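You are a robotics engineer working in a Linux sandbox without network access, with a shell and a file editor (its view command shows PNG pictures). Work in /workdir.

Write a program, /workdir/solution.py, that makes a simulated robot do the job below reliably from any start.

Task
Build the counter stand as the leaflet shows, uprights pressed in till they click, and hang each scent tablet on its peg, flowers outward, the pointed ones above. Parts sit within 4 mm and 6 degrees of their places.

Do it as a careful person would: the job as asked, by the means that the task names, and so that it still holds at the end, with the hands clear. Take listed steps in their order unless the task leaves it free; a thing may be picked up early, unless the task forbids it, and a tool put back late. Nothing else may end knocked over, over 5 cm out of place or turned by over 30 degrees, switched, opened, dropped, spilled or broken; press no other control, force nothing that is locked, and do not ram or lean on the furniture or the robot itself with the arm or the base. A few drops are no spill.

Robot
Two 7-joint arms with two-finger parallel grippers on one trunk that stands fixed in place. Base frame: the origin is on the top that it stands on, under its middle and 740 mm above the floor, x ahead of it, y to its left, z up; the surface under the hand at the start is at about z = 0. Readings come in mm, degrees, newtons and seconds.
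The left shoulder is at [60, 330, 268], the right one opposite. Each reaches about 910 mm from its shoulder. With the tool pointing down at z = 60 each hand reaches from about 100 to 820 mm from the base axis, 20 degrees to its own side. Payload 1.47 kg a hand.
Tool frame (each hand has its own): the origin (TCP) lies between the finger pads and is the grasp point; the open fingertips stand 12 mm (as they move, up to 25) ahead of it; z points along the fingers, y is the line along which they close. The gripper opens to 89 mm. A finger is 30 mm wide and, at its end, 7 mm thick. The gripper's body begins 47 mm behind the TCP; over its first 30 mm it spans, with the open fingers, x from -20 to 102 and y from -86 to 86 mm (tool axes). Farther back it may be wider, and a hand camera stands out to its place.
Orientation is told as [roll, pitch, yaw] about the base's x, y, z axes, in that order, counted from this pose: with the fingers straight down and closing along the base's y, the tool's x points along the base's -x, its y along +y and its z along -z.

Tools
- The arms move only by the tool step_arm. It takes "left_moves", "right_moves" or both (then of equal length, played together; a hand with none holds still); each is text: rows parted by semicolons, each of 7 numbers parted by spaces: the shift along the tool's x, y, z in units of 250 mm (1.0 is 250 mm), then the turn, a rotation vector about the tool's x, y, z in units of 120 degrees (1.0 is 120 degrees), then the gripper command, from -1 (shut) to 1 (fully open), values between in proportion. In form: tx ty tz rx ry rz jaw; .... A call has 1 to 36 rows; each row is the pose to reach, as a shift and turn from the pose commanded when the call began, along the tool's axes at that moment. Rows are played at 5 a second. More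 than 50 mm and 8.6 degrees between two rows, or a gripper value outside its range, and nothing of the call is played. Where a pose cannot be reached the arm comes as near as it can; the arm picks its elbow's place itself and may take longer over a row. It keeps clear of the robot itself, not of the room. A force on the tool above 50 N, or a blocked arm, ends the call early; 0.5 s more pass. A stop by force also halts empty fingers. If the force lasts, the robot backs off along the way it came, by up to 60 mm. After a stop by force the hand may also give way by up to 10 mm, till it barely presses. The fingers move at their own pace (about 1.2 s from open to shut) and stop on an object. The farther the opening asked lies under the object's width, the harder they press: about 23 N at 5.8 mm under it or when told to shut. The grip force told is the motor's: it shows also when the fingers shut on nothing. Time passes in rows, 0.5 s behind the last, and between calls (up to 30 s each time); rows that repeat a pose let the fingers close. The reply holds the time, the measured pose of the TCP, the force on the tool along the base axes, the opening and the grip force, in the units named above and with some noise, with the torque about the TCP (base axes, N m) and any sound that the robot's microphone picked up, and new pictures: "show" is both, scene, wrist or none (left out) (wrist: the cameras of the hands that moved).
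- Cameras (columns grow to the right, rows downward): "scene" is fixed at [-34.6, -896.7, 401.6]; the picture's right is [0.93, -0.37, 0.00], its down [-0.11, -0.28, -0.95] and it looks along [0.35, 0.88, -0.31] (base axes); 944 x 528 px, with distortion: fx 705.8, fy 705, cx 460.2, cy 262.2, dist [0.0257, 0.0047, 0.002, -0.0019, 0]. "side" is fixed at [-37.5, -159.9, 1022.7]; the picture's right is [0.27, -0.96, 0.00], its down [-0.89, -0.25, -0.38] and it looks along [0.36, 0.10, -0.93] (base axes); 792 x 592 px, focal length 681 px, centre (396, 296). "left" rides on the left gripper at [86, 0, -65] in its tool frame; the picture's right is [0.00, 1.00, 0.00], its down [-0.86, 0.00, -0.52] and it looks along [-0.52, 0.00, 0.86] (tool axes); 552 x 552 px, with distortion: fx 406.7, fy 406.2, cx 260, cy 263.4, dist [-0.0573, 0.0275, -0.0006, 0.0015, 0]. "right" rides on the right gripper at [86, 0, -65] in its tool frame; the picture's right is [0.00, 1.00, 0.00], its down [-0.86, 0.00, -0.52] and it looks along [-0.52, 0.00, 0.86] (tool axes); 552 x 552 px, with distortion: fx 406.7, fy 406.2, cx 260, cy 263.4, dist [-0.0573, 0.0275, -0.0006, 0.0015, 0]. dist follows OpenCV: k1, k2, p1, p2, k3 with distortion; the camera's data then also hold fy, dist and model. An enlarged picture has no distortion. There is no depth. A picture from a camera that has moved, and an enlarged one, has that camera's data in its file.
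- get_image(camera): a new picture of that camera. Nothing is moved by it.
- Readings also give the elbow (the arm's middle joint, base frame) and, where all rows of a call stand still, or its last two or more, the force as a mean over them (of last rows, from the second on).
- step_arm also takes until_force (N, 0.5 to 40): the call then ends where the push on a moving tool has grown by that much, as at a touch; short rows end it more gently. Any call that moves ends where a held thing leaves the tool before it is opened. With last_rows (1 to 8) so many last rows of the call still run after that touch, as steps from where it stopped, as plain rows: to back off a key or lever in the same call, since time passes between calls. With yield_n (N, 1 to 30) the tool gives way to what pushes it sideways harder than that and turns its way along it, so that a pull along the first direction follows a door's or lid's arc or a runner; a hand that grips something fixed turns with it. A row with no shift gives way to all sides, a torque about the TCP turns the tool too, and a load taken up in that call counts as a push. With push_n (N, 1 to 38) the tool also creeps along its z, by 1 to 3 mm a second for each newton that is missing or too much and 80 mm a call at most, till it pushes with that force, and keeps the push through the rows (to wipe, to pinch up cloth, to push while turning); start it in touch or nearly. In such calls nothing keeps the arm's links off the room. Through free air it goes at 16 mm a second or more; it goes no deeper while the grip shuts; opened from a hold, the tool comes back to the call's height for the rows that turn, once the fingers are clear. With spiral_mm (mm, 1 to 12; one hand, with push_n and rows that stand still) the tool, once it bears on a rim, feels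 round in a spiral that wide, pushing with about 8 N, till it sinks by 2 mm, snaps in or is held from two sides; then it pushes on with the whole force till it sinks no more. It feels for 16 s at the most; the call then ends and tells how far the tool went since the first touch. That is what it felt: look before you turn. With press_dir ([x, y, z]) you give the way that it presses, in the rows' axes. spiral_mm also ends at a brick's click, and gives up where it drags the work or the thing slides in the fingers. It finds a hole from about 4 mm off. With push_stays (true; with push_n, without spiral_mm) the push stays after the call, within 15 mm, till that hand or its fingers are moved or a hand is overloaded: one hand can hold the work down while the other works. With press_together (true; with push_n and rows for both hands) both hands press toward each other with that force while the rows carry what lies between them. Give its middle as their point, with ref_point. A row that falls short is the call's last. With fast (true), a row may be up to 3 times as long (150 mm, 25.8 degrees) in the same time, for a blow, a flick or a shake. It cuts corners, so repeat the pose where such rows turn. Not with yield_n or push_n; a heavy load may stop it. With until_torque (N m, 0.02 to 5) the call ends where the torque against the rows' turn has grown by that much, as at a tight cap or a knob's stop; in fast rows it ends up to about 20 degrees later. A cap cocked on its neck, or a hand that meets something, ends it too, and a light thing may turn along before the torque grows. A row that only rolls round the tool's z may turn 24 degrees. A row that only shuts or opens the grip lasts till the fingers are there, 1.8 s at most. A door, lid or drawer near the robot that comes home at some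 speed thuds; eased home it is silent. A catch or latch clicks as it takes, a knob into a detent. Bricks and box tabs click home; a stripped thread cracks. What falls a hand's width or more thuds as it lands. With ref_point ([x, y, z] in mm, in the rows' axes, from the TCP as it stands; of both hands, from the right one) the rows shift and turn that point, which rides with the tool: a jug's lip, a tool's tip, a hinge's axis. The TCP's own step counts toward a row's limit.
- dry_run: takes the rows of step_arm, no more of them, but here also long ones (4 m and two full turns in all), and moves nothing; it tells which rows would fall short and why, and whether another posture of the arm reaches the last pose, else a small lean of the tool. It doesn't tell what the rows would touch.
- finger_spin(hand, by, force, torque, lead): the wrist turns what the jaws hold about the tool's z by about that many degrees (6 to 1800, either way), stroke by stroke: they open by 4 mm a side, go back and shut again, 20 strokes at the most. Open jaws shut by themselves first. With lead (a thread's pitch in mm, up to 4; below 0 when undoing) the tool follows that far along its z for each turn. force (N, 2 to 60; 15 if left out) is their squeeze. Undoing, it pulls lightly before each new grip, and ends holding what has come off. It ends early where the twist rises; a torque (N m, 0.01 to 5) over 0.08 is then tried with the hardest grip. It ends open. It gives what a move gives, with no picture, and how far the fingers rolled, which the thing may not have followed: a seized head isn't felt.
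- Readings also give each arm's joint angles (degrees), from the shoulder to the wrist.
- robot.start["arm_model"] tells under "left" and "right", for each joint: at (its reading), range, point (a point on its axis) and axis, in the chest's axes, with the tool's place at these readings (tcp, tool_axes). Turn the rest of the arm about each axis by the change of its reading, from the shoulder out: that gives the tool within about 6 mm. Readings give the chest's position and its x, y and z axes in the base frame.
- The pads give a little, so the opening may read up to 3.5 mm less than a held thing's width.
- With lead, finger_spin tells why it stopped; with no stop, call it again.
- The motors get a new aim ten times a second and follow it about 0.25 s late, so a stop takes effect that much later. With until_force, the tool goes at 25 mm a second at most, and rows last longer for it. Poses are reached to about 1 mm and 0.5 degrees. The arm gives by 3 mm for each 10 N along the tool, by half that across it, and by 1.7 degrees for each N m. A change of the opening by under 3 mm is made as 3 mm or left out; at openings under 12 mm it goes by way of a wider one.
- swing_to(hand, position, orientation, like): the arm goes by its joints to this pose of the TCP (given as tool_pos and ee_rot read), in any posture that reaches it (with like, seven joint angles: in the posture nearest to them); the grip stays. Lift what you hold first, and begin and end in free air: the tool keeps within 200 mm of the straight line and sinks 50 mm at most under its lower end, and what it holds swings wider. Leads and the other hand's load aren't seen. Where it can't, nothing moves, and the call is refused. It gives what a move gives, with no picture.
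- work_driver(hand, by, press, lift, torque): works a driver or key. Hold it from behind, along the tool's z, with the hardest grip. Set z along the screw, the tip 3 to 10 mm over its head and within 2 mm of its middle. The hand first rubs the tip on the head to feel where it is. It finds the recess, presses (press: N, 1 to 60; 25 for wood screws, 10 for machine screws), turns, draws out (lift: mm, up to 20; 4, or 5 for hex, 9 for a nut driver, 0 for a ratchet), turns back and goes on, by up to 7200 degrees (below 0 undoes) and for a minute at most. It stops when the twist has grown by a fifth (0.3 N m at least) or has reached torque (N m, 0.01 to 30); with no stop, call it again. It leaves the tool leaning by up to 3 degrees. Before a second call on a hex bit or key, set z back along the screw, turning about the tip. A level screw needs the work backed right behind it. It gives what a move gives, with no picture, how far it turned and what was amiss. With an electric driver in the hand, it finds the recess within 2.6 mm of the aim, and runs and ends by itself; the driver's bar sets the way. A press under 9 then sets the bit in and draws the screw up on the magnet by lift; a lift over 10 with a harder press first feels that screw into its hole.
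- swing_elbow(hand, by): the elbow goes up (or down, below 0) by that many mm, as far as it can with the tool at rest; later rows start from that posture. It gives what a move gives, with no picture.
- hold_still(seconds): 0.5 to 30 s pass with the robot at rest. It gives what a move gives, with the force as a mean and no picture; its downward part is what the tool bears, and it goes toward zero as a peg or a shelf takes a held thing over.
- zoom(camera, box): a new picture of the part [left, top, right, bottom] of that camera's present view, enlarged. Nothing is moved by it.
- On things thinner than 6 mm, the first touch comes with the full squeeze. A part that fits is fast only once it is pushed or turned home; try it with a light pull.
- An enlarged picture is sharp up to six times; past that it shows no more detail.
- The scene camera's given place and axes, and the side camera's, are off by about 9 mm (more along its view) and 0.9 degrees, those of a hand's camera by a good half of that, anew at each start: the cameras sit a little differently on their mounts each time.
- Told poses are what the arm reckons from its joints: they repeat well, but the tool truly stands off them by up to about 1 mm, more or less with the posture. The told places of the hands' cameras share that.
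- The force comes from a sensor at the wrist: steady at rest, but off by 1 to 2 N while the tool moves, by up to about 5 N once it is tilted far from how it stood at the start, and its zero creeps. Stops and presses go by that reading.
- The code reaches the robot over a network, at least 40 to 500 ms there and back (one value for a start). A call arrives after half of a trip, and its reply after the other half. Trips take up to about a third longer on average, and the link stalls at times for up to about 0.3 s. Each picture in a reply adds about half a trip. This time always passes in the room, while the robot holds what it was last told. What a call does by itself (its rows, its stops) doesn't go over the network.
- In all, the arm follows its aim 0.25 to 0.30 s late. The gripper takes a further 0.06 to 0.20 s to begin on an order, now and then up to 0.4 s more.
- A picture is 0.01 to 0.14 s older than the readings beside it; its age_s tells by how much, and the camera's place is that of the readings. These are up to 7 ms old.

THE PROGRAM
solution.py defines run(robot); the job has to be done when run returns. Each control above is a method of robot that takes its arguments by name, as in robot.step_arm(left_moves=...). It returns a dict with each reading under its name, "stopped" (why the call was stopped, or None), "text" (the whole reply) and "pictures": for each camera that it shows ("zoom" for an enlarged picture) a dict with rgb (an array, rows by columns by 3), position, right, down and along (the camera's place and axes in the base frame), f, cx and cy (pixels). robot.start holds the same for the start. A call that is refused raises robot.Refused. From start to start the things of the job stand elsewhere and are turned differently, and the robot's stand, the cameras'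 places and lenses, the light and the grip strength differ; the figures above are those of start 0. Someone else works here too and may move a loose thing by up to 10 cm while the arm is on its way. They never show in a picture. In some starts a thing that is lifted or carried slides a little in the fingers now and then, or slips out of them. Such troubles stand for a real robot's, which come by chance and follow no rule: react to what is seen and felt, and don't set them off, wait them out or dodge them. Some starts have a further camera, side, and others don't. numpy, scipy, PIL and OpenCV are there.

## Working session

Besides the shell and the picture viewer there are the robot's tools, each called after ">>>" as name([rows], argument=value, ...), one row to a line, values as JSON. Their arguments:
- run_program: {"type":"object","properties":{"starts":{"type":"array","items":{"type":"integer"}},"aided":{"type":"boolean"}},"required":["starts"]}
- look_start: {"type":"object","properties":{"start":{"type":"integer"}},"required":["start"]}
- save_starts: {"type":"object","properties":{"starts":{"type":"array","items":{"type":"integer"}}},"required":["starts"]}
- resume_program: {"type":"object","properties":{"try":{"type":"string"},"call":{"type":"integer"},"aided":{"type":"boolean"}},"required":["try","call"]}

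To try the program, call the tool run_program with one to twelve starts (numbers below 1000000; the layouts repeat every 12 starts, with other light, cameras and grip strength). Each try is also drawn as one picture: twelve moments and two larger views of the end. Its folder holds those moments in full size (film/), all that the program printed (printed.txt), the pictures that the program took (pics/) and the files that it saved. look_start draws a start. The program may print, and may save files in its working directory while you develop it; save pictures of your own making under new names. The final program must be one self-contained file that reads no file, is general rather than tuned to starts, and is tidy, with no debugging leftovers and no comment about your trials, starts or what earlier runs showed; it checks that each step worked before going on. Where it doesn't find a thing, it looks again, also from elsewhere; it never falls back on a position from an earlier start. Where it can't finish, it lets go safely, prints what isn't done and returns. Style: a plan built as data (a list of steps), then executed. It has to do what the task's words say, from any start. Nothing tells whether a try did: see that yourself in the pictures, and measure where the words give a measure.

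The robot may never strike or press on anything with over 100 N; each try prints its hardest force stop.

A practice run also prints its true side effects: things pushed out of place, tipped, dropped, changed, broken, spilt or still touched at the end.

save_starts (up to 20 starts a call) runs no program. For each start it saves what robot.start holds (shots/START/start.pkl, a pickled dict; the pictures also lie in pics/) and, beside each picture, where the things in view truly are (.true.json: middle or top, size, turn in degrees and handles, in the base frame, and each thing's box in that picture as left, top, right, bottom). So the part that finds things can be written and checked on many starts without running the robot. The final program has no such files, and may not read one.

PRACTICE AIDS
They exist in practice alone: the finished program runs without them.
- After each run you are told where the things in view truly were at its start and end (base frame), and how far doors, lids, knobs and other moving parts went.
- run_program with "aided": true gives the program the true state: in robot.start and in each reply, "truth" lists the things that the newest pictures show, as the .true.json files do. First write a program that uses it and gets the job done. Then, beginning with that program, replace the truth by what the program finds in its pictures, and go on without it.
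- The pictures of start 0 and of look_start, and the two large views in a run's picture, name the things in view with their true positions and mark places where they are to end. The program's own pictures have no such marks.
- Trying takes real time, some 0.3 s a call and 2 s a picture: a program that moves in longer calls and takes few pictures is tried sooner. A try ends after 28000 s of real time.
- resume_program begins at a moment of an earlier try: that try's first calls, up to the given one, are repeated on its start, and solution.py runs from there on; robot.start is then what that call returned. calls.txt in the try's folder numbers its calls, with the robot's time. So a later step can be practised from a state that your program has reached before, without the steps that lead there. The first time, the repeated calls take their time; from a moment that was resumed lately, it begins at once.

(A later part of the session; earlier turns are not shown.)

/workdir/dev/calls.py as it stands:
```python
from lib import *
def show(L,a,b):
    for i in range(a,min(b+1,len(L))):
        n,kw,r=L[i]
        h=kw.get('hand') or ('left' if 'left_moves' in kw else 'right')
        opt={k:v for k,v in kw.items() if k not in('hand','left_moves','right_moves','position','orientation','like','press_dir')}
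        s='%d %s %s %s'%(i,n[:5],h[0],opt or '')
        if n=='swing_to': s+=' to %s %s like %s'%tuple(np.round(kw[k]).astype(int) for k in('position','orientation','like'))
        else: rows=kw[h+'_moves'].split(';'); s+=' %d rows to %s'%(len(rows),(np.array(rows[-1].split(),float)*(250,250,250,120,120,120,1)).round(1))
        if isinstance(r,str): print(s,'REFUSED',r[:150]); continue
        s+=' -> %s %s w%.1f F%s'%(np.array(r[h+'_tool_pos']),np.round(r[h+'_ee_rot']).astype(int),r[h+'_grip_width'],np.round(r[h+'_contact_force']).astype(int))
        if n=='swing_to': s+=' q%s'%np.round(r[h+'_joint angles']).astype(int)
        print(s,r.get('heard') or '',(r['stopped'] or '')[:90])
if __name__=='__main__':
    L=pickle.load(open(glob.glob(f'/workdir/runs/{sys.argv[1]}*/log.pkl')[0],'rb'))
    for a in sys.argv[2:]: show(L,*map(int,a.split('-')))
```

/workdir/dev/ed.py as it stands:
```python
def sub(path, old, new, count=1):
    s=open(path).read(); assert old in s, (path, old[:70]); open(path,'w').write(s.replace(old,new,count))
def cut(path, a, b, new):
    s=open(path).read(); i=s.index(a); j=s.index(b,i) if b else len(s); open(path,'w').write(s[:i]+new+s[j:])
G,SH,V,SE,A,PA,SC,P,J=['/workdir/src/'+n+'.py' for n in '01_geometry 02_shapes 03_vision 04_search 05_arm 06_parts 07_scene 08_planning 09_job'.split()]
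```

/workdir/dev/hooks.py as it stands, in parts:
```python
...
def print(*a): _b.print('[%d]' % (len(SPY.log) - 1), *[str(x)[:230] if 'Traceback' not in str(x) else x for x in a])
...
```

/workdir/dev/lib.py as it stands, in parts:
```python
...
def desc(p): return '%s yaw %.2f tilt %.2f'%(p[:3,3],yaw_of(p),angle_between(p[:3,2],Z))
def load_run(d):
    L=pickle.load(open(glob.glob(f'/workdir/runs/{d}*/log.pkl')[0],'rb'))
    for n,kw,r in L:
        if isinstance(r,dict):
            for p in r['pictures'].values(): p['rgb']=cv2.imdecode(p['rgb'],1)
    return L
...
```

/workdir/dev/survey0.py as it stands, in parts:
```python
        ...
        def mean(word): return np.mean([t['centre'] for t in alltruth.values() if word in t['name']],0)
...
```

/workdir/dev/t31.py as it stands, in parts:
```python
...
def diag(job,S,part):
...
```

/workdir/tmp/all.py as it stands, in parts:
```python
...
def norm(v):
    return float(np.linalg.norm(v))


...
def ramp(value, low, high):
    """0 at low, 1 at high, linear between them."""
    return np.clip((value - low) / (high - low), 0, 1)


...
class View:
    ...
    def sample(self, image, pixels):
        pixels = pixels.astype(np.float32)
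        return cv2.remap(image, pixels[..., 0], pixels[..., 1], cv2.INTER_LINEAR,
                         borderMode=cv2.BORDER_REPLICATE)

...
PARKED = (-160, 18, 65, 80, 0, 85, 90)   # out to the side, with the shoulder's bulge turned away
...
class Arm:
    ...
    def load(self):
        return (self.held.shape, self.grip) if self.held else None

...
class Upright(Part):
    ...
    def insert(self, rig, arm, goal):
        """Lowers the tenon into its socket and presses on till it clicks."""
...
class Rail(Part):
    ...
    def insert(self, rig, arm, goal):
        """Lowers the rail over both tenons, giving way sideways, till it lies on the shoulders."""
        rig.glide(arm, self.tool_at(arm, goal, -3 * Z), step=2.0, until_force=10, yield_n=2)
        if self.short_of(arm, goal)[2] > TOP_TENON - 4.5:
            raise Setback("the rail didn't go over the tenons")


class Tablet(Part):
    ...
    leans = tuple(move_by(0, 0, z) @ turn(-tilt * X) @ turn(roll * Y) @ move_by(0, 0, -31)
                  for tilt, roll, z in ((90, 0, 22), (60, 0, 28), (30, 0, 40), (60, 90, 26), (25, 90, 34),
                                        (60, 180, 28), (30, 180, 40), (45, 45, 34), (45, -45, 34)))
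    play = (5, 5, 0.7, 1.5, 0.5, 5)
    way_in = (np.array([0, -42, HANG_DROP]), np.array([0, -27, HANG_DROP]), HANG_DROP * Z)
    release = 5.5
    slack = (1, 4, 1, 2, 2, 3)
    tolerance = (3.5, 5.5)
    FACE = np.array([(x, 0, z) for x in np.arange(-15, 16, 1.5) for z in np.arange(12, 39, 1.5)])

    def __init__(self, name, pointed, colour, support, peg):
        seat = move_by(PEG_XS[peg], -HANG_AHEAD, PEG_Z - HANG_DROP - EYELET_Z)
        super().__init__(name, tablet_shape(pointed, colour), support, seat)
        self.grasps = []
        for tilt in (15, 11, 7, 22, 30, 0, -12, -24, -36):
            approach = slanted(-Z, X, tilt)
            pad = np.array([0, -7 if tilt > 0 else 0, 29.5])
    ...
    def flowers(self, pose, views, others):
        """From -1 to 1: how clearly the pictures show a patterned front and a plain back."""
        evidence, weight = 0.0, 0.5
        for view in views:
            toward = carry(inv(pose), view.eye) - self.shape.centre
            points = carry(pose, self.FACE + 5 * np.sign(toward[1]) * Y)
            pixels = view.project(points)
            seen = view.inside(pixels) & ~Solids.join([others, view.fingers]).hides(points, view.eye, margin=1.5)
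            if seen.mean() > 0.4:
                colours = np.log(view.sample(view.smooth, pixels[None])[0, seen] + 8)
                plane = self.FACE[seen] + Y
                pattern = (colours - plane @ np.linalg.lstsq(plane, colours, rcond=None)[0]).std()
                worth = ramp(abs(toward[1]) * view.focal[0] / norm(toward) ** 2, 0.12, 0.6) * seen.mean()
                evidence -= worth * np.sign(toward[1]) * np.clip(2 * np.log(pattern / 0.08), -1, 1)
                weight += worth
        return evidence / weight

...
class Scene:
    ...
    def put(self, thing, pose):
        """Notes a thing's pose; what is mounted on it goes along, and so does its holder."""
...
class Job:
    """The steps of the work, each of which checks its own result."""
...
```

```bash
cd /workdir; export OMP_NUM_THREADS=1; python3 - <<'E'
import sys; sys.path.insert(0,'dev')
from ed import *
sub(PA,"FACE = np.array([(x, 0, z) for x in np.arange(-15, 16, 1.5) for z in np.arange(12, 39, 1.5)])","FACE = np.array([(x, 0, z) for x in np.arange(-12, 13, 1.5) for z in np.arange(17, 39, 1.5)])")
cut(PA,"            if seen.mean() > 0.4:","        return evidence / weight",'''            if seen.mean() > 0.5:
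                colours = np.log(view.sample(view.smooth, pixels[None])[0, seen] + 12)
                x, _, z = self.FACE[seen].T / 25
                shading = np.column_stack([x, x * z, *(z ** k for k in range(4))])
                rest = colours - shading @ np.linalg.lstsq(shading, colours, rcond=None)[0]
                pattern = np.percentile(np.linalg.norm(rest, axis=1), 80)
                worth = ramp(abs(toward[1]) * view.focal[0] / norm(toward) ** 2, 0.15, 0.6) * seen.mean()
                evidence -= worth * np.sign(toward[1]) * np.clip(2 * np.log(pattern / 0.11 + 1e-3), -1, 1)
                weight += worth
''')
E
cat dev/t29.py dev/t31.py dev/t16.py; cat > dev/t50.py <<'E'
from lib import *
d=glob.glob(f'/workdir/runs/{sys.argv[1]}*')[0]; rec=pickle.load(open(d+'/rec.pkl','rb')); k=max(k for k in rec if k<=int(sys.argv[2]))
for n,(p,pl) in rec[k]['things'].items(): print(n,pl,None if p is None else desc(p))
E
python3 dev/t50.py 016_start108 549
```

```text
from t16 import *
def setup(d):
    L=load_run(d); _,truth=pickle.load(open(glob.glob(f'/workdir/runs/{d}*/tags.pkl')[0],'rb'))
    r=R(); r.start=L[0][2]; job=Job(r); S=job.scene=job.planner.scene=true_scene(truth)
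    S.leaflet.pose=pickle.load(open('tmp/leaflets.pkl','rb'))[d]
    for arm in job.rig.arms:
        arm.joints=np.array(PARKED,float); arm.resting=True
    return job,S
if __name__=='__main__':
  for d in SURVEYS:
    job,S=setup(d); sg=S.parts[-1]; tabs=S.parts[6:14]
    print(d,'sign',sg.pose[:2,3].round(),round(yaw_of(sg.pose)),'r',round(norm(sg.pose[:2,3]-(60,330))),'base',S.base.pose[:2,3].round(),round(yaw_of(S.base.pose)),'rack yaw',round(yaw_of(tabs[0].pose)),'r',[round(norm(t.pose[:2,3]-(60,-330))) for t in tabs])
from t29 import *
import lib
def why_line(arm,poses,room):
    way=through(poses); P=arm.postures(way[0])
    if not len(P): return 'noIK0'
    paths=arm.follow(P,way)
    if not paths: return 'nofollow'
    return 'room%.0f self%.0f'%max(((min(arm.gaps(p,room)),min(arm.gaps(p[::3],Solids(),HAND_BALLS))) for p in paths),key=lambda g:min(g))
def diag(job,S,part):
    pl=job.planner
    for arm in job.rig.arms:
        room=pl.room(arm,part)
        for k,g in enumerate(part.grasps):
            grip=inv(g.tool); tool=part.pose@g.tool; near=backed_off(part,grip,tool)
            g1=hand_gap(arm.hand(g.opening),[near,tool],Solids.join([room,part.shape.solids.at(part.pose)]))
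            a='gap%.0f'%g1 if g1<1 else why_line(arm,[near,tool,shifted(tool,35*Z),shifted(tool,60*Z)],room)
            goal=part.goal; poses=[shifted(goal@inv(grip),goal[:3,:3]@o) for o in part.way_in]; away=backed_off(part,grip,poses[-1])
            g2=min(hand_gap(arm.hand(g.width+part.release),[away,poses[-1]],Solids.join([room,part.shape.solids.at(goal)]))+1,hand_gap(arm.hand(g.width),poses,room))
            b='gap%.0f'%g2 if g2<1 else why_line(arm,poses+[away],room)
            print(arm.name[0],k,'take',a,bool(pl.way_to_take(arm,part,part.pose,g)),'| seat',b,bool(pl.way_to_seat(arm,part,grip,g.width)))
if __name__=='__main__':
    job,S=setup(SURVEYS[int(sys.argv[1])]); n=int(sys.argv[2])
    for p in S.parts[:n]: p.placed=True; S.put(p,p.goal)
    print(S.parts[n].name,desc(S.parts[n].pose),desc(S.parts[n].goal)); diag(job,S,S.parts[n])
# offline planner check on true layouts
from lib import *
class R: pass
def true_scene(truth):
    S=Scene(); P=true_parts(truth); S.surveyed=True
    S.base.pose=[q for n,_,q in P if n=='base'][0]; used=set()
    for p in S.parts:
        k=next(k for k,(n,_,q) in enumerate(P) if k not in used and all(w in p.name for w in n.split()))
        used.add(k); q=P[k][2]
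        S.put(p,q)
    return S
if __name__=='__main__':
  for d in [SURVEYS[int(a)] for a in sys.argv[1:]]:
    L=load_run(d); _,truth=pickle.load(open(glob.glob(f'/workdir/runs/{d}*/tags.pkl')[0],'rb'))
    r=R(); r.start=L[0][2]; job=Job(r); S=job.scene=job.planner.scene=true_scene(truth)
    T=truth_things(truth); lf=[t for t in truth if 'leaflet' in t['name'] or 'COUNTER' in t['name']]
    S.leaflet.pose=pickle.load(open('tmp/leaflets.pkl','rb'))[d]
    for arm in job.rig.arms:
        arm.joints=np.array(PARKED,float); arm.resting=True
    out=d+': '
    for p in S.parts:
        t=time.time()
        try:
            arm,g,w,_=job.planner.choose(p)
            for a in job.rig.arms: a.resting=a is not arm
            arm.joints=w.joints
            w2=job.planner.way_to_seat(arm,p,inv(g.tool),g.width)
            out+='%s%d%s%s%s%s; '%(arm.name[0],p.grasps.index(g),'' if w2 else ' STOP',''.join(' h%d'%h for x in(w,w2) if x and (h:=x.poses[0][2,3]-x.poses[1][2,3])<100),''.join(' q%d'%h for x in(w,w2) if x and abs(h:=x.joints[2])>35),' %.0fs'%(time.time()-t) if time.time()-t>3 else '')
        except Setback as e: out+='NONE(%s) %.0fs; '%(p.name,time.time()-t)
        p.placed=True; S.put(p,p.goal)
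    print(out,flush=True)
base False [354.24 -71.54  -0.87] yaw -87.32 tilt 0.15
leaflet False [ 456.54 -306.22    0.54] yaw -87.96 tilt 0.09
left tall upright True [389.72  68.28   7.08] yaw -87.32 tilt 0.15
right tall upright True [ 402.63 -207.42    7.39] yaw -87.32 tilt 0.15
left short upright True [335.78  65.75   6.95] yaw -87.32 tilt 0.15
right short upright True [ 348.69 -209.95    7.26] yaw -87.32 tilt 0.15
plain rail True [342.  -72.  101.1] yaw -87.32 tilt 0.15
slotted rail True [395.74 -69.39 185.23] yaw -87.32 tilt 0.15
pink arched tablet True [319.82  19.26  57.45] yaw -87.32 tilt 0.15
yellow arched tablet False [322.89 -42.46  58.01] yaw -86.98 tilt 0.44
blue arched tablet False [ 339.1  -371.57   23.42] yaw 4.04 tilt 91.05
green arched tablet False [ 213.06 -379.06    5.89] yaw -98.61 tilt 0.25
purple pointed tablet False [ 160.44 -370.75    6.  ] yaw -99.04 tilt 0.12
green pointed tablet False [ 319.53 -399.26    9.11] yaw -99.02 tilt 3.86
pink pointed tablet False [ 222.56 -312.07    5.84] yaw -100.30 tilt 0.51
yellow pointed tablet False [ 278.   -320.25    6.03] yaw -97.17 tilt 1.41
header sign False [214.07 229.57   5.86] yaw -111.50 tilt 0.36
```

```bash
cd /workdir; export OMP_NUM_THREADS=1; python3 dev/calls.py 016_start114 858-900 942-950 980-983| cut -c1-260; python3 dev/t50.py 016_start114 890
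```

```text
858 step_ r {'show': 'wrist'} 1 rows to [ 0.   0.   0.   0.   0.   0.  -0.2] -> [ 366.  -131.4  354.9] [ 0 -1 98] w34.4 F[-1  1 -1]  
859 step_ r  2 rows to [0.  0.  0.  0.  0.  0.  0.2] -> [ 366.  -131.4  354.9] [ 0 -1 98] w53.2 F[-1  0 -1]  
860 swing r  to [ 282 -449  213] [ 0  0 -6] like [-28 -45   0 157   0  69 158] -> [ 281.5 -448.5  212.3] [ 0  0 -6] w53.2 F[-1  0 -1] q[-29 -46   0 157   0  69 157]  
861 step_ r {'show': 'wrist'} 1 rows to [0.  0.  0.  0.  0.  0.  0.2] -> [ 281.6 -448.5  212.4] [ 0  0 -6] w53.2 F[-1  0 -1]  
862 step_ r  5 rows to [ -0.6  -1.1 109.8  -0.2   0.    0.8   0.2] -> [ 281.8 -450.   102.9] [ 0  0 -7] w53.2 F[-1  1 -1]  
863 step_ r {'show': 'wrist'} 1 rows to [0.  0.  0.  0.  0.  0.  0.2] -> [ 282.1 -449.8  103.2] [ 0  0 -7] w53.2 F[-1  1 -1]  
864 step_ r {'until_force': 8.0} 12 rows to [-0.4 -0.2 54.9  0.1  0.3  0.6  0.2] -> [ 282.8 -450.1   47.4] [ 0  0 -7] w53.2 F[-1  0 -1]  
865 step_ r  2 rows to [ 0.  0.  0.  0.  0.  0. -1.] -> [ 282.8 -450.1   47.6] [ 0  0 -7] w41.6 F[-1  0  0]  
866 step_ r {'until_force': 25} 7 rows to [  0.  -0. -35.   0.   0.   0.  -1.] -> [ 283.  -449.9   83. ] [ 0  0 -7] w41.6 F[-1  1 -2]  
867 step_ r  5 rows to [   0.1   -0.1 -110.     0.     0.     0.    -1. ] -> [ 282.8 -450.1  193.2] [ 0  0 -7] w41.6 F[-1  0 -2]  
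868 swing r  to [480 -60 202] [  0   0 -45] like [  33    7    0  113    0   60 -102] -> [481.1 -63.2 201.4] [  0   0 -47] w10.0 F[-1  1 -1] q[  30    7    3  113    0   60 -101] thud stopped (right hand): the held thing left the tool; the commanded pose is no
869 step_ r  6 rows to [ 0.  0.  0.  0.  0.  0. -1.] -> [480.8 -63.2 201.3] [  0   0 -47] w0.0 F[-1  0 -1]  
870 step_ r  2 rows to [0. 0. 0. 0. 0. 0. 1.] -> [480.8 -63.2 201.2] [  0   0 -47] w88.8 F[-1  0 -1]  
871 swing r  to [447 -23 284] [  0   5 -50] like [ 36   3   0 104   5  73 -95] -> [447.1 -22.7 283.7] [  0   5 -50] w88.8 F[-1  0 -1] q[ 31   4   5 104   5  73 -95]  
872 step_ r {'show': 'wrist'} 1 rows to [0. 0. 0. 0. 0. 0. 1.] -> [447.  -22.4 283.9] [  0   5 -50] w88.8 F[-1  0 -1]  
873 swing r  to [367 -83 265] [ 0 -8 10] like [  41  -21    0  134   -5   61 -147] -> [366.9 -82.8 264.8] [ 0 -8 10] w88.8 F[ 0  0 -1] q[  41  -21    0  134   -5   61 -147]  
874 step_ r {'show': 'wrist'} 1 rows to [0. 0. 0. 0. 0. 0. 1.] -> [366.9 -82.8 264.7] [ 0 -8 10] w88.8 F[ 0  1 -1]  
875 swing r  to [ 463 -113  284] [ 0  5 70] like [ 30  -1   0 108  -3  77 141] -> [ 463.  -112.8  283.3] [ 0  5 70] w88.8 F[-1  1 -1] q[ 21  -1   8 108  -3  76 141]  
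876 step_ r {'show': 'wrist'} 1 rows to [0. 0. 0. 0. 0. 0. 1.] -> [ 462.9 -112.7  283.4] [ 0  5 70] w88.8 F[-1  1 -1]  
877 step_ r  2 rows to [0.  0.  0.  0.  0.  0.  0.2] -> [ 462.9 -112.7  283.4] [ 0  5 70] w52.8 F[-1  1 -1]  
878 swing r  to [ 219 -374  196] [ 0 36 -6] like [-59 -38  43 148  11  96 154] -> [ 219.  -373.7  195.1] [ 0 36 -6] w52.8 F[ 0  1 -1] q[-58 -37  42 148  11  96 154]  
879 step_ r {'show': 'wrist'} 1 rows to [0.  0.  0.  0.  0.  0.  0.2] -> [ 218.9 -373.8  195. ] [ 0 36 -6] w52.8 F[ 0  0 -1]  
880 step_ r  5 rows to [-64.4  -0.2  88.5  -0.3   0.    0.5   0.2] -> [ 219.2 -374.    86.5] [ 0 36 -6] w52.8 F[-1  1 -1]  
881 step_ r {'show': 'wrist'} 1 rows to [0.  0.  0.  0.  0.  0.  0.2] -> [ 219.3 -374.2   86.8] [ 0 36 -6] w52.8 F[-1  0 -1]  
882 step_ r {'until_force': 8.0} 11 rows to [-1.   0.2 50.1  0.1  0.4  0.2  0.2] -> [ 191.7 -370.7   45.1] [ 0 36 -6] w52.8 F[-1  0 -1]  
883 step_ r  2 rows to [ 0.  0.  0.  0.  0.  0. -1.] -> [ 192.3 -370.9   46.3] [ 0 36 -6] w41.6 F[0 1 3]  
884 step_ r {'until_force': 25} 7 rows to [ 20.4   0.  -28.4   0.    0.    0.   -1. ] -> [ 191.6 -370.5   80.5] [ 0 36 -6] w41.6 F[-1  0 -1]  
885 step_ r  5 rows to [ 64.2   0.  -89.3   0.    0.    0.   -1. ] -> [ 192.7 -370.   190.4] [ 0 36 -6] w41.6 F[ 0  0 -2]  
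886 swing r  to [ 185 -215  309] [  0  36 -45] like [   3  -50   -2  146   26  108 -130] REFUSED it found no way there; nothing moved
887 swing r  to [ 213 -286  241] [  1 -27 152] like [-26 -46  19 149  18 103  12] REFUSED it found no way there; nothing moved
888 swing r  to [ 209 -329  213] [30  2 73] like [-40 -44  29 151  14 100  82] -> [ 208.7 -328.2  212.8] [30  2 73] w41.6 F[-1  0 -1] q[-39 -44  28 151  14 100  83]  
889 swing r  to [ 213 -286  241] [  1 -27 152] like [-26 -46  19 149  18 103  12] -> [ 213.  -286.4  240.9] [  1 -27 152] w41.6 F[ 0  0 -2] q[-26 -46  19 149  18 103  11]  
890 swing r  to [ 185 -215  309] [  0  36 -45] like [   3  -50   -2  146   26  108 -130] -> [ 184.8 -214.5  309.5] [  0  36 -45] w41.6 F[-1  0 -1] q[   4  -50   -2  146   26  108 -129]  
891 swing r  to [ 185 -215  199] [  0  36 -45] like [   3  -49    0  163   26   92 -137] -> [ 184.7 -215.2  199.5] [  0  36 -45] w41.6 F[-1  1 -1] q[   2  -49    0  163   26   92 -138]  
892 step_ r  5 rows to [-64.7   0.   89.    0.    0.    0.   -1. ] -> [ 185.4 -215.2   89.4] [  0  36 -45] w41.6 F[-1  0 -1]  
893 step_ r {'until_force': 8.0} 9 rows to [-24.7   0.   34.    0.    0.    0.   -1. ] -> [ 185.  -215.1   47.4] [  0  36 -45] w41.6 F[-1  0 -1]  
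894 step_ r {'until_force': 2.5} 11 rows to [-6.5  0.   8.9  0.   0.   0.  -1. ] -> [ 184.9 -215.1   45.1] [  0  36 -45] w41.6 F[-1  0  0]  stopped in row 5 (right hand): the force on the tool changed by as much as was asked; the 
895 step_ r  6 rows to [ 0.  0.  0.  0.  0.  0. -1.] -> [ 184.9 -215.1   45.1] [  0  36 -45] w41.6 F[0 0 0]  
896 step_ r  11 rows to [  90.5    0.  -124.6    0.     0.     0.    -1. ] -> [ 185.4 -215.5  198.8] [  0  36 -45] w41.6 F[-1  0 -1]  
897 swing r  to [ 185 -215  199] [  0  36 -45] like [   3  -49    0  163   26   92 -137] -> [ 185.3 -215.3  199.6] [  0  36 -45] w41.6 F[-1  0 -2] q[   2  -48    0  163   26   92 -138]  
898 step_ r  5 rows to [-64.7   0.   89.    0.    0.    0.   -1. ] -> [ 184.8 -214.9   89.3] [  0  36 -45] w41.6 F[-1  1 -1]  
899 step_ r {'until_force': 8.0} 9 rows to [-24.7   0.   34.    0.    0.    0.   -1. ] -> [ 185.  -214.9   47.3] [  0  36 -45] w41.6 F[-1  1 -1]  
900 step_ r {'until_force': 2.5} 11 rows to [-6.5  0.   8.9  0.   0.   0.  -1. ] -> [ 184.8 -215.1   45. ] [  0  36 -45] w41.6 F[ 0  0 -1]  stopped in row 4 (right hand): the force on the tool changed by as much as was asked; the 
942 step_ r {'until_force': 2.5} 11 rows to [-6.5  0.   8.9  0.   0.   0.  -1. ] -> [ 457.7 -360.2   45.1] [ 0 36  0] w41.6 F[-1  0 -1]  stopped in row 5 (right hand): the force on the tool changed by as much as was asked; the 
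943 step_ r  6 rows to [ 0.  0.  0.  0.  0.  0. -1.] -> [ 457.7 -360.1   45.1] [ 0 36  0] w41.6 F[-1  0 -1]  
944 step_ r  11 rows to [  90.5    0.  -124.6    0.     0.     0.    -1. ] -> [ 457.2 -359.8  199. ] [ 0 36  0] w41.6 F[-1  0 -1]  
945 swing r  to [ 457 -360  310] [ 0 36  0] like [ 29  20 -39  84   5 117 168] -> [ 457.1 -360.1  309.6] [ 0 36  0] w41.6 F[-1  0 -2] q[ 28  20 -39  84   5 117 168]  
946 swing r  to [ 185 -185  199] [  0  36 -45] like [  11  -48    0  163   29   87 -131] -> [ 185.8 -184.8  199. ] [  0  36 -45] w41.6 F[ 0  0 -1] q[  11  -47    0  163   29   87 -132]  
947 step_ r  5 rows to [-64.7   0.   89.    0.    0.    0.   -1. ] -> [ 185.5 -185.3   88.8] [  0  36 -45] w41.6 F[-1  1 -2]  
948 step_ r {'until_force': 8.0} 9 rows to [-24.7   0.   34.    0.    0.    0.   -1. ] -> [ 185.  -184.9   50. ] [  0  36 -45] w41.6 F[-1  0  0]  stopped in row 9 (right hand): the force on the tool changed by as much as was asked; the 
949 step_ r  6 rows to [ 0.  0.  0.  0.  0.  0. -1.] -> [ 185.  -184.9   50. ] [  0  36 -45] w41.6 F[-1  0  0]  
950 step_ r  11 rows to [  87.7    0.  -120.7    0.     0.     0.    -1. ] -> [ 184.6 -185.1  198.8] [  0  36 -45] w41.6 F[ 0  0 -2]  
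980 step_ r  6 rows to [ 0.  0.  0.  0.  0.  0. -1.] -> [ 185.3 -205.3   52. ] [ 0 36 45] w41.6 F[-1  0  0]  
981 step_ r  11 rows to [  86.6    0.  -119.2    0.     0.     0.    -1. ] -> [ 185.2 -205.   199.3] [ 0 36 45] w41.6 F[-1  0 -2]  
982 swing r  to [ 185 -185  199] [  0  36 -45] like [  11  -48    0  163   29   87 -131] -> [ 155.  -206.7  222.8] [ 0 36 13] w13.2 F[-1  0 -1] q[  72  -42  -33  150    0   97 -141] thud stopped (right hand): the held thing left the tool; the commanded pose is
983 step_ r  6 rows to [ 0.  0.  0.  0.  0.  0. -1.] -> [ 155.5 -206.5  222.7] [ 0 36 13] w0.0 F[-1  0 -1]  
base False [ 324.85 -135.09    0.33] yaw -82.50 tilt 0.09
leaflet False [ 542.72 -311.17    2.37] yaw -90.37 tilt 0.36
left tall upright True [348.48   7.2    8.56] yaw -82.50 tilt 0.09
right tall upright True [ 384.51 -266.44    8.12] yaw -82.50 tilt 0.09
left short upright True [294.94   0.15   8.55] yaw -82.50 tilt 0.09
right short upright True [ 330.97 -273.49    8.11] yaw -82.50 tilt 0.09
plain rail True [ 312.96 -136.82  102.33] yaw -82.50 tilt 0.09
slotted rail True [ 366.49 -129.91  186.34] yaw -82.50 tilt 0.09
pink arched tablet False [484.68 -67.76   6.77] yaw -138.86 tilt 89.98
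yellow arched tablet False [ 184.07 -369.95    6.12] yaw -96.42 tilt 0.29
blue arched tablet False [ 342.55 -388.08    6.18] yaw -96.14 tilt 0.17
green arched tablet False [ 228.44 -443.6     6.28] yaw -95.98 tilt 0.05
purple pointed tablet False [ 173.82 -437.76    6.15] yaw -99.02 tilt 1.85
green pointed tablet False [ 334.56 -454.73    6.87] yaw -96.03 tilt 0.02
pink pointed tablet False [ 236.1  -375.94    6.21] yaw -96.24 tilt 0.22
yellow pointed tablet False [ 289.74 -381.85    6.43] yaw -95.87 tilt 0.23
header sign False [285.32 128.98   6.11] yaw -79.45 tilt 0.23
```

View /workdir/runs/016_start114/film.png

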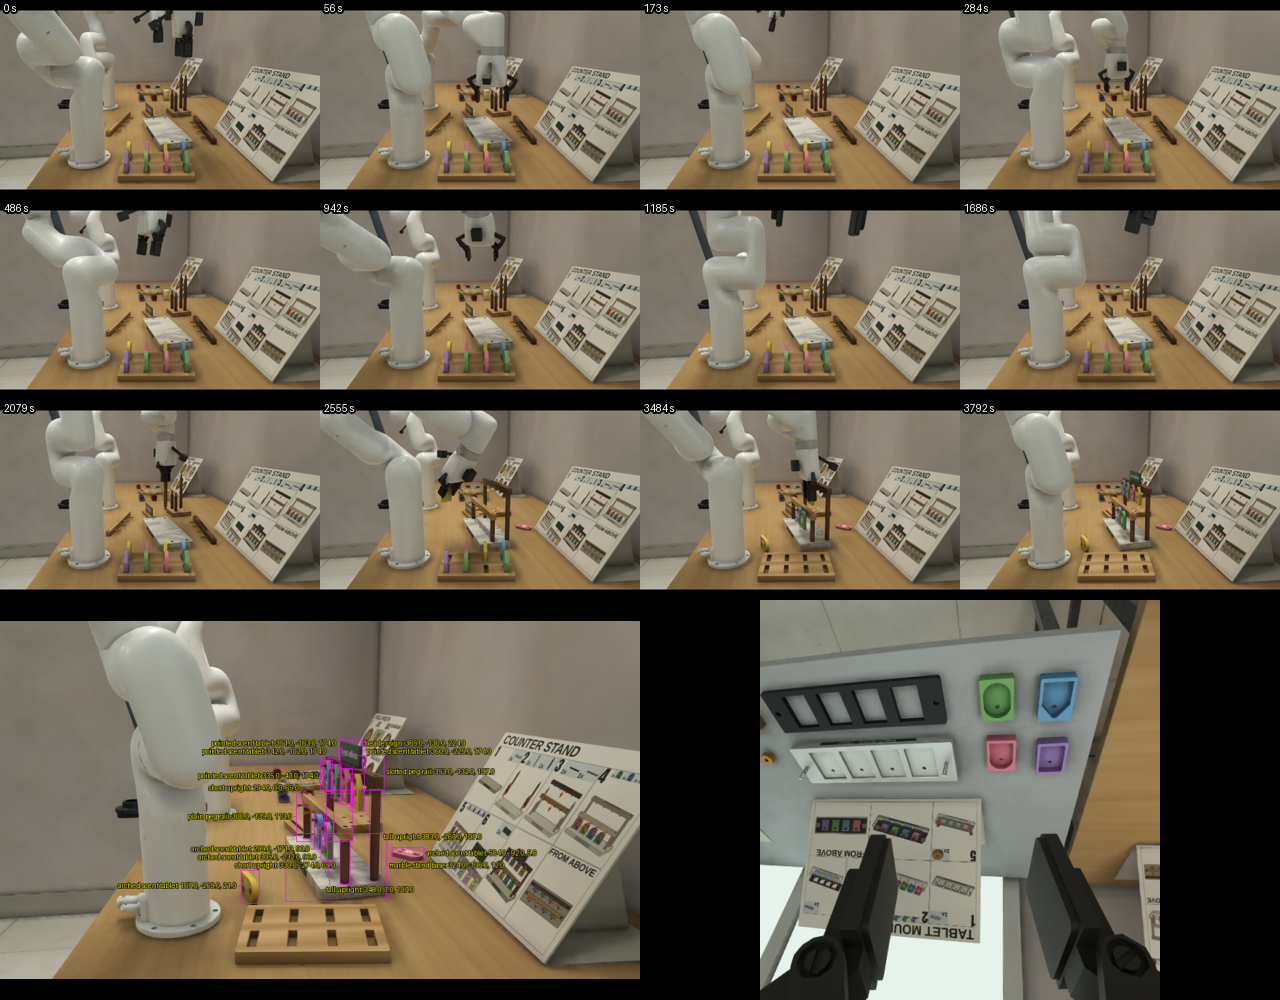

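```bash
cd /workdir; export OMP_NUM_THREADS=1; cat > dev/t51.py <<'E'
from t31 import *
def job_at(run,k):
    d=glob.glob(f'/workdir/runs/{run}*')[0]; rec=pickle.load(open(d+'/rec.pkl','rb')); k=max(j for j in rec if j<=k)
    r=R(); r.start=pickle.load(open(d+'/log.pkl','rb'))[0][2]; job=Job(r); S=job.scene; S.surveyed=True
    first=next(v for v in rec.values() if v['surveyed'])
    for t in S.things: S.put(t,first['things'][t.name][0])
    for t in S.things: t.pose,t.placed=rec[k]['things'][t.name]
    for arm in job.rig.arms: arm.joints=np.array(PARKED,float); arm.resting=True
    S.by={t.name:t for t in S.things}
    return job,S
if __name__=='__main__':
    job,S=job_at(sys.argv[1],int(sys.argv[2])); p=S.parts[int(sys.argv[3])]; print(p.name,desc(p.pose)); diag(job,S,p)
E
python3 dev/t51.py 016_start114 890 6 | awk '{ if ($2>=46) print }'
```

```text
pink arched tablet [484.68 -67.76   6.77] yaw -138.86 tilt 89.98
l 46 take gap-41 False | seat gap-17 False
l 47 take gap-41 False | seat gap-17 False
l 48 take gap-41 False | seat gap-16 False
l 49 take gap-41 False | seat gap-17 False
l 50 take gap-41 False | seat gap-17 False
l 51 take gap-41 False | seat gap-12 False
l 52 take gap-17 False | seat gap-1 False
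l 53 take gap-16 False | seat gap-1 False
l 54 take gap-17 False | seat gap-4 False
l 55 take noIK0 False | seat gap-4 False
l 56 take room40 self40 True | seat gap-12 False
l 57 take room40 self40 True | seat gap-17 False
r 46 take gap-41 False | seat gap-17 False
r 47 take gap-41 False | seat gap-17 False
r 48 take gap-41 False | seat gap-16 False
r 49 take gap-41 False | seat gap-17 False
r 50 take gap-41 False | seat gap-17 False
r 51 take gap-41 False | seat gap-12 False
r 52 take gap-17 False | seat gap-1 False
r 53 take gap-16 False | seat gap-1 False
r 54 take gap-17 False | seat gap-4 False
r 55 take room40 self40 True | seat gap-4 False
r 56 take room40 self40 True | seat gap-12 False
r 57 take room40 self40 True | seat gap-17 False
```

```bash
cd /workdir; export OMP_NUM_THREADS=1; python3 dev/calls.py 016_start108 412-468 1028-1036 | cut -c1-250; python3 dev/calls.py 016_start114 1420-1430 1455-1465| cut -c1-250
```

```text
412 step_ l {'show': 'wrist'} 1 rows to [ 0.  0.  0.  0.  0.  0. -1.] -> [ 283.4 -205.9  342.2] [ 0 -7 62] w17.9 F[-1  1 -2]  
413 swing l  to [480 240 189] [ 0  0 90] like [ 12  -5   0 129   0  56 -78] -> [479.2 240.2 189. ] [ 0  0 90] w17.9 F[-1  1 -2] q[ 17  -5  -5 130   0  56 -78]  
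414 step_ l  5 rows to [ -0.3   0.2 110.    0.    0.    0.   -1. ] -> [479.4 240.3  79.1] [ 0  0 90] w17.9 F[-1  1 -2]  
415 step_ l {'until_force': 8.0} 9 rows to [-0.1  0.1 42.   0.   0.   0.  -1. ] -> [479.3 240.3  37. ] [ 0  0 90] w17.9 F[ 0  1 -2]  
416 step_ l {'until_force': 2.5} 11 rows to [-0.  0. 11.  0.  0.  0. -1.] -> [479.6 240.5  28.4] [ 0  0 90] w17.9 F[-1  1 -1]  stopped in row 10 (left hand): the force on the tool changed by as much as was asked; the 
417 step_ l  2 rows to [ 0.   0.   0.   0.   0.   0.  -0.2] -> [479.6 240.5  28.4] [ 0  0 90] w34.4 F[-1  1 -1]  
418 step_ l  10 rows to [   0.3   -0.2 -137.9   -0.     0.     0.    -0.2] -> [479.2 240.6 167.4] [ 0  0 90] w34.4 F[ 0  1 -1]  
419 step_ l {'show': 'wrist'} 1 rows to [ 0.   0.   0.   0.   0.   0.  -0.2] -> [479.1 240.6 167. ] [ 0  0 90] w34.4 F[-1  1 -1]  
420 step_ r  2 rows to [ 0.   0.   0.   0.   0.   0.  -0.1] -> [ -36.  -860.2  400.1] [ -7 -16  -6] w39.5 F[ 0  0 -1]  
421 swing l  to [479 241 357] [ 0  0 90] like [ 11 -10   0 106   0  83 -78] -> [478.8 241.5 356.6] [ 0  0 90] w34.4 F[-1  1 -1] q[ 11 -10   0 106   0  83 -78]  
422 swing l  to [426 659 347] [   2   -1 -132] like [-74   4  33  93   0  84   6] -> [425.2 659.  346.1] [   2   -1 -132] w34.4 F[ 0  1 -1] q[-65   4  23  93   1  84   6]  
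423 swing l  to [-36 860 401] [  7 -16   6] like [-160   18   65   80    0   85   90] -> [-36.3 860.4 400.7] [  7 -16   6] w34.4 F[-1  1 -1] q[-156   16   59   80    3   85   88]  
424 step_ r  2 rows to [ 0.   0.   0.   0.   0.   0.  -0.1] -> [ -36.  -860.2  400.2] [ -7 -16  -6] w39.5 F[ 0  0 -1]  
425 swing r  to [ 201 -792  402] [  1 -23  34] like [-130   20   61   75    5  102   77] -> [ 202.4 -791.5  401.3] [  1 -23  34] w39.5 F[0 0 0] q[-127   18   56   75    7  102   75]  
426 swing r  to [ 458 -651  392] [  2 -19  67] like [-85  24  53  69   0 101  80] -> [ 459.6 -650.8  391.5] [  2 -19  67] w39.5 F[0 0 0] q[-83  22  50  70   2 101  79]  
427 swing r  to [ 599 -369  378] [  3 -14  99] like [-39  27  45  63  -5 101  83] -> [ 599.6 -368.   377.6] [  3 -14  99] w39.5 F[0 1 0] q[-38  26  42  64  -4 101  82]  
428 swing r  to [546 -34 363] [  3  -8 132] like [  6  31  37  58 -10 100  86] -> [545.7 -34.  363.7] [  3  -8 132] w39.5 F[0 0 0] q[  7  30  35  58  -9 100  86]  
429 swing r  to [289 219 352] [  3  -1 165] like [ 52  34  29  52 -15 100  89] -> [289.3 218.9 351.4] [  3  -1 165] w39.5 F[ 0  0 -1] q[ 52  34  28  52 -14 100  89]  
430 swing r  to [480 240  81] [ 0  0 90] like [ 47  63  17  46 -16  73 149] -> [480.5 240.2  80.7] [ 0  0 90] w39.5 F[0 0 0] q[ 48  62  14  46 -13  73 148]  
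431 step_ r {'show': 'wrist'} 1 rows to [ 0.   0.   0.   0.   0.   0.  -0.1] -> [480.1 241.1  81.6] [ 0  0 90] w39.5 F[0 0 0]  
432 step_ r  2 rows to [ 0.3  3.2 24.9  0.1  0.1  0.4 -0.1] -> [477.  240.4  56.9] [ 0  0 90] w39.5 F[0 0 0]  
433 step_ r {'show': 'wrist'} 1 rows to [ 0.   0.   0.   0.   0.   0.  -0.1] -> [476.9 240.3  56.8] [ 0  0 90] w39.5 F[0 0 0]  
434 step_ r {'until_force': 8.0} 7 rows to [-2.5 -0.3 27.3  0.1 -0.4  0.  -0.1] -> [477.2 242.4  28.7] [ 0  0 90] w39.5 F[0 0 0]  
435 step_ r  2 rows to [ 0.  0.  0.  0.  0.  0. -1.] -> [477.  242.6  28.7] [ 0  0 90] w17.9 F[ 0 -1  1]  
436 step_ r {'until_force': 25} 7 rows to [  0.    0.1 -35.    0.    0.    0.   -1. ] -> [477.2 242.3  63.7] [ 0  0 90] w17.9 F[ 0  0 -1]  
437 step_ r  1 rows to [  0.   0. -25.   0.   0.   0.  -1.] -> [476.4 241.4  87.8] [ 0  0 90] w17.9 F[ 0  0 -1]  
438 swing r  to [396 -69 379] [ 0  0 93] like [ 38 -10   0 103   0  87 125] -> [395.3 -69.1 379.2] [ 0  0 93] w17.9 F[ 0  0 -2] q[ 34 -10   4 103   0  87 125]  
439 step_ r {'show': 'wrist'} 1 rows to [ 0.  0.  0.  0.  0.  0. -1.] -> [395.3 -69.2 379.1] [ 0  0 93] w17.9 F[ 0  0 -2]  
440 step_ r  5 rows to [  0.1   1.1 110.4  -0.1  -0.5   0.1  -1. ] -> [394.8 -68.6 268.9] [ 0  0 92] w17.9 F[ 0  0 -1]  
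441 step_ r {'until_force': 8.0} 6 rows to [ 0.2  0.  30.   0.   0.   0.  -1. ] -> [394.9 -68.6 238.6] [ 0  0 92] w17.9 F[ 1  0 -2]  
442 step_ r {'show': 'wrist'} 1 rows to [ 0.  0.  0.  0.  0.  0. -1.] -> [395.  -68.6 238.9] [ 0  0 92] w17.9 F[ 1  0 -2]  
443 step_ r {'until_force': 8.0} 1 rows to [ 0.9  0.9  0.1  0.1 -0.1 -0.5 -1. ] -> [393.9 -69.7 238.6] [ 0  0 93] w17.9 F[ 1  0 -1]  
444 step_ r {'until_force': 10, 'yield_n': 2} 14 rows to [ 0.2  0.  28.   0.   0.   0.  -1. ] -> [395.4 -68.6 214.6] [ 0  0 93] w17.9 F[-2 -1  7]  
445 step_ r  2 rows to [ 0.   0.   0.   0.   0.   0.  -0.2] -> [395.3 -68.6 214.6] [ 0  0 93] w34.4 F[0 0 0]  
446 step_ r  10 rows to [   0.1   -0.3 -138.     0.     0.    -0.    -0.2] -> [394.7 -70.  348.9] [ 0  0 93] w34.4 F[ 0  0 -1]  
447 step_ r {'show': 'wrist'} 1 rows to [ 0.   0.   0.   0.   0.   0.  -0.2] -> [394.7 -70.  348.7] [ 0  0 93] w34.4 F[ 1  0 -1]  
448 step_ l  2 rows to [ 0.   0.   0.   0.   0.   0.  -0.1] -> [-35.9 860.6 400.8] [  7 -16   6] w40.3 F[-1  0 -1]  
449 swing r  to [ 488 -568  344] [ 1 -2 44] like [-64   4  35  94   1  83 107] -> [ 488.8 -567.3  343.4] [ 2 -3 44] w34.4 F[0 0 0] q[-64   4  35  94   1  83 107]  
450 swing r  to [ 289 -795  360] [ 0 -9 19] like [-112   11   50   87    0   84   98] -> [ 288.8 -794.6  360.1] [ 0 -9 19] w34.4 F[ 1  0 -1] q[-108   10   45   87    2   84   97]  
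451 swing r  to [ -36 -860  401] [ -7 -16  -6] like [-160   18   65   80    0   85   90] -> [ -35.5 -859.3  400.8] [ -7 -16  -6] w34.4 F[ 0  0 -1] q[-156   16   59   80    3   85   88]  
452 swing l  to [303 812 383] [ -1 -13 -17] like [-103   18   44   75    0   91  102] -> [302.1 812.8 381.9] [ -2 -13 -17] w40.3 F[ 0  0 -1] q[-100   17   40   75    2   91  101]  
453 swing l  to [545 565 367] [ -7  -5 -40] like [-51  20  29  70  -3  96 117] -> [544.8 564.9 366.6] [ -7  -5 -40] w40.3 F[ 0  1 -1] q[-51  20  30  70  -3  96 117]  
454 swing l  to [584 218 359] [ -7   5 -65] like [  2  23  15  65  -5 102 131] -> [583.6 218.  359.1] [ -7   5 -64] w40.3 F[-1  1 -1] q[  2  23  14  65  -5 102 131]  
455 swing l  to [395 -80 365] [  0  15 -87] like [ 55  25   0  59  -8 108 146] -> [394.3 -79.1 365.5] [  0  15 -87] w40.3 F[-1  1 -1] q[ 54  25   0  60  -8 108 146]  
456 step_ l {'show': 'wrist'} 1 rows to [ 0.   0.   0.   0.   0.   0.  -0.1] -> [394.5 -78.9 365.2] [  0  14 -87] w40.3 F[-1  1 -1]  
457 step_ l  5 rows to [-28.9   1.2 106.9  -0.7   1.4  -0.3  -0.1] -> [396.  -81.  255.3] [  1  16 -87] w40.3 F[-1  0 -1]  
458 step_ l {'show': 'wrist'} 1 rows to [ 0.   0.   0.   0.   0.   0.  -0.1] -> [395.7 -81.1 255.1] [  1  16 -87] w40.3 F[-1  0 -1]  
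459 step_ l {'until_force': 8.0} 9 rows to [ 1.3  0.1 39.2 -0.2 -1.   0.1 -0.1] -> [396.1 -69.  217.9] [  1  15 -87] w40.3 F[-1  1 -1]  
460 step_ l  2 rows to [ 0.  0.  0.  0.  0.  0. -1.] -> [396.  -69.  217.7] [  1  15 -87] w17.9 F[-1  1 -1]  
461 step_ l {'until_force': 25} 12 rows to [ 13.9  -0.2 -53.2   0.    0.    0.   -1. ] -> [395.3 -69.1 272.7] [  1  15 -87] w17.9 F[-1  1 -2]  
462 step_ l  5 rows to [  27.6   -0.2 -106.5    0.     0.     0.    -1. ] -> [393.1 -69.9 381.9] [  1  15 -87] w17.9 F[-1  1 -2]  
463 swing l  to [396 -69 382] [  0  15 -87] like [ 54  25   0  57  -9 110 145] -> [396.1 -69.1 382.4] [  0  15 -87] w17.9 F[-1  1 -2] q[ 54  25   0  57  -9 110 145]  
464 step_ l {'show': 'wrist'} 1 rows to [ 0.  0.  0.  0.  0.  0. -1.] -> [396.  -69.2 382.3] [  0  15 -87] w17.9 F[-1  0 -2]  
465 step_ l  5 rows to [-27.7  -0.9 106.    0.1   0.2   0.1  -1. ] -> [395.2 -69.4 272.7] [  0  15 -87] w17.9 F[-1  0 -2]  
466 step_ l {'until_force': 8.0} 7 rows to [-8.  -0.  28.9  0.   0.   0.  -1. ] -> [395.1 -68.8 242.3] [  0  15 -87] w17.9 F[-1  1 -2]  
467 step_ l {'show': 'wrist'} 1 rows to [ 0.  0.  0.  0.  0.  0. -1.] -> [395.2 -69.  242.8] [  0  15 -87] w17.9 F[-1  1 -2]  
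468 step_ l {'until_force': 8.0} 1 rows to [ 0.9  0.5  0.5 -0.   0.3  0.1 -1. ] -> [395.6 -67.9 242.6] [  0  16 -87] w17.9 F[-1  0 -2]  
1028 swing l  to [ 258 -320  210] [  0   9 169] like [76 42  0 61 -8 74 67] -> [ 257.6 -319.9  209.8] [  0   9 169] w53.2 F[-1  0 -1] q[76 42  0 61 -8 74 67]  
1029 step_ l {'show': 'wrist'} 1 rows to [0.  0.  0.  0.  0.  0.  0.2] -> [ 257.7 -319.8  210. ] [  0   9 169] w53.2 F[-1  0 -1]  
1030 step_ l  5 rows to [-15.1  -1.7 108.9   0.2  -0.8  -2.1   0.2] -> [ 260.7 -318.7  100.1] [  0   8 171] w53.2 F[-2  0 -1]  
1031 step_ l {'show': 'wrist'} 1 rows to [0.  0.  0.  0.  0.  0.  0.2] -> [ 259.8 -318.6   99.8] [  0   8 171] w53.2 F[-1  0 -1]  
1032 step_ l  8 rows to [  13.5    2.1 -109.    -0.3    0.8    1.9    0.2] -> [ 257.3 -319.9  209.4] [  0   9 169] w53.2 F[-1  0 -1]  
1033 step_ r  2 rows to [0.  0.  0.  0.  0.  0.  0.2] -> [ -35.9 -860.1  400.8] [ -7 -16  -6] w53.2 F[ 0 -2  0]  
1034 step_ r  2 rows to [0.  0.  0.  0.  0.  0.  0.2] -> [ -35.9 -860.1  400.8] [ -7 -16  -6] w53.2 F[ 0 -2  0]  
1035 swing l  to [631 139 470] [  19   10 -124] like [12 13 11 67 -8 79 77] -> [631.1 140.2 470.3] [  19   10 -124] w53.2 F[-1  0 -1] q[12 13 10 68 -8 78 77]  
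1036 swing l  to [439 557 653] [ 36  15 -57] like [-51 -15  21  74  -8  84  87] -> [439.8 556.5 653.4] [ 36  15 -57] w53.2 F[-2  0 -1] q[-51 -15  21  74  -9  84  87]  
1420 step_ l {'until_force': 8.0} 9 rows to [-15.7   0.2  39.    0.    0.    0.   -1. ] -> [310.9 299.6  48.1] [ 0 22  0] w42.0 F[-1 -1  0]  
1421 step_ l {'until_force': 2.5} 11 rows to [-4.1  0.  10.2  0.   0.   0.  -1. ] -> [311.1 299.4  40. ] [ 0 22  0] w42.0 F[-1 -1  1]  stopped in row 11 (left hand): the force on the tool changed by as much as was asked; the 
1422 step_ l  2 rows to [0.  0.  0.  0.  0.  0.  0.1] -> [311.1 299.5  39.9] [ 0 22  0] w48.0 F[-1 -1  0]  
1423 step_ l  12 rows to [  41.    -0.4 -152.5   -0.     0.    -0.     0.1] -> [330.  299.1 197.5] [ 0 22  0] w48.0 F[-1 -1  0]  
1424 step_ l {'show': 'wrist'} 1 rows to [0.  0.  0.  0.  0.  0.  0.1] -> [330.  299.2 197.1] [ 0 22  0] w48.0 F[-1 -1  0]  
1425 step_ r  2 rows to [0.  0.  0.  0.  0.  0.  0.2] -> [ -36.3 -860.1  400.7] [ -7 -16  -6] w53.2 F[ 0  0 -1]  
1426 swing l  to [336 629 351] [  -9   -9 -168] like [-43 -11   3 109 -12  86 -28] -> [335.9 629.2 351.7] [  -9   -9 -168] w48.0 F[-1 -1  0] q[-42 -11   1 109 -12  87 -28]  
1427 swing l  to [-36 860 401] [  7 -16   6] like [-160   18   65   80    0   85   90] -> [-36.2 860.8 401.6] [  7 -16   6] w48.0 F[-1 -1  0] q[-156   16   59   80    3   85   88]  
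1428 step_ l  2 rows to [0.  0.  0.  0.  0.  0.  0.2] -> [-35.9 860.3 400.9] [  7 -16   6] w53.2 F[-1 -1  0]  
1429 swing r  to [ -36 -860  401] [ -7 -16  -6] like [-160   18   65   80    0   85   90] -> [ -36.3 -860.1  400.7] [ -7 -16  -6] w53.2 F[0 0 0] q[-156   16   59   80    3   85   88]  
1430 swing l  to [356 624 296] [ -8  -9 -86] like [-76  -2  30 106   2  87  46] -> [355.5 624.7 296.5] [ -8  -9 -86] w53.2 F[-1 -1  0] q[-86  -3  39 106   3  87  46]  
1455 step_ l  5 rows to [ -0.2  -2.6 109.9   0.1  -0.1   0.4  -0.3] -> [283.  128.9  91.4] [  0   0 -80] w30.0 F[-1 -1  0]  
1456 step_ l {'show': 'wrist'} 1 rows to [ 0.   0.   0.   0.   0.   0.  -0.3] -> [283.1 128.9  91.2] [  0   0 -80] w30.0 F[-1 -1  0]  
1457 step_ l {'until_force': 8.0} 9 rows to [-1.5  0.7 38.9 -0.7  0.3 -0.5 -0.3] -> [283.5 127.6  52.7] [  1   0 -79] w30.0 F[-1 -1  0]  
1458 step_ l  2 rows to [ 0.  0.  0.  0.  0.  0. -1.] -> [284.5 127.4  52.5] [  1   0 -79] w6.0 F[-1 -1  0]  
1459 step_ l {'until_force': 25} 7 rows to [ -0.    0.1 -35.    0.    0.    0.   -1. ] -> [283.7 127.   87.7] [  1   0 -79] w6.0 F[-1 -1  0]  
1460 step_ l  5 rows to [  -0.     0.4 -110.     0.     0.     0.    -1. ] -> [282.7 126.5 198. ] [  1   0 -79] w6.0 F[-1 -1  0]  
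1461 swing l  to [282 126 248] [  1   0 -79] like [ 39 -35   3 145   1  70 142] -> [282.8 126.4 247.7] [  1   0 -79] w6.0 F[-1 -1  0] q[ 37 -35   5 145   2  70 141]  
1462 swing l  to [ 366 -130  397] [  0   0 -82] like [ 56  19   0  64   0  97 154] -> [ 365.3 -130.4  396.9] [  0   0 -83] w6.0 F[-1 -1  0] q[ 56  19   0  64   0  97 154]  
1463 step_ l {'show': 'wrist'} 1 rows to [ 0.  0.  0.  0.  0.  0. -1.] -> [ 365.6 -130.   397.2] [  0   0 -83] w6.0 F[-1 -1  0]  
1464 step_ l  6 rows to [ 0.  0.  0.  0.  0.  0. -1.] -> [ 365.6 -130.   397.2] [  0   0 -83] w6.0 F[-1 -1  0]  
1465 step_ l  1 rows to [ 0.  0.  0.  0.  0.  0. -1.] -> [ 365.5 -130.   397.2] [  0   0 -83] w6.0 F[-1 -1  0]  
```

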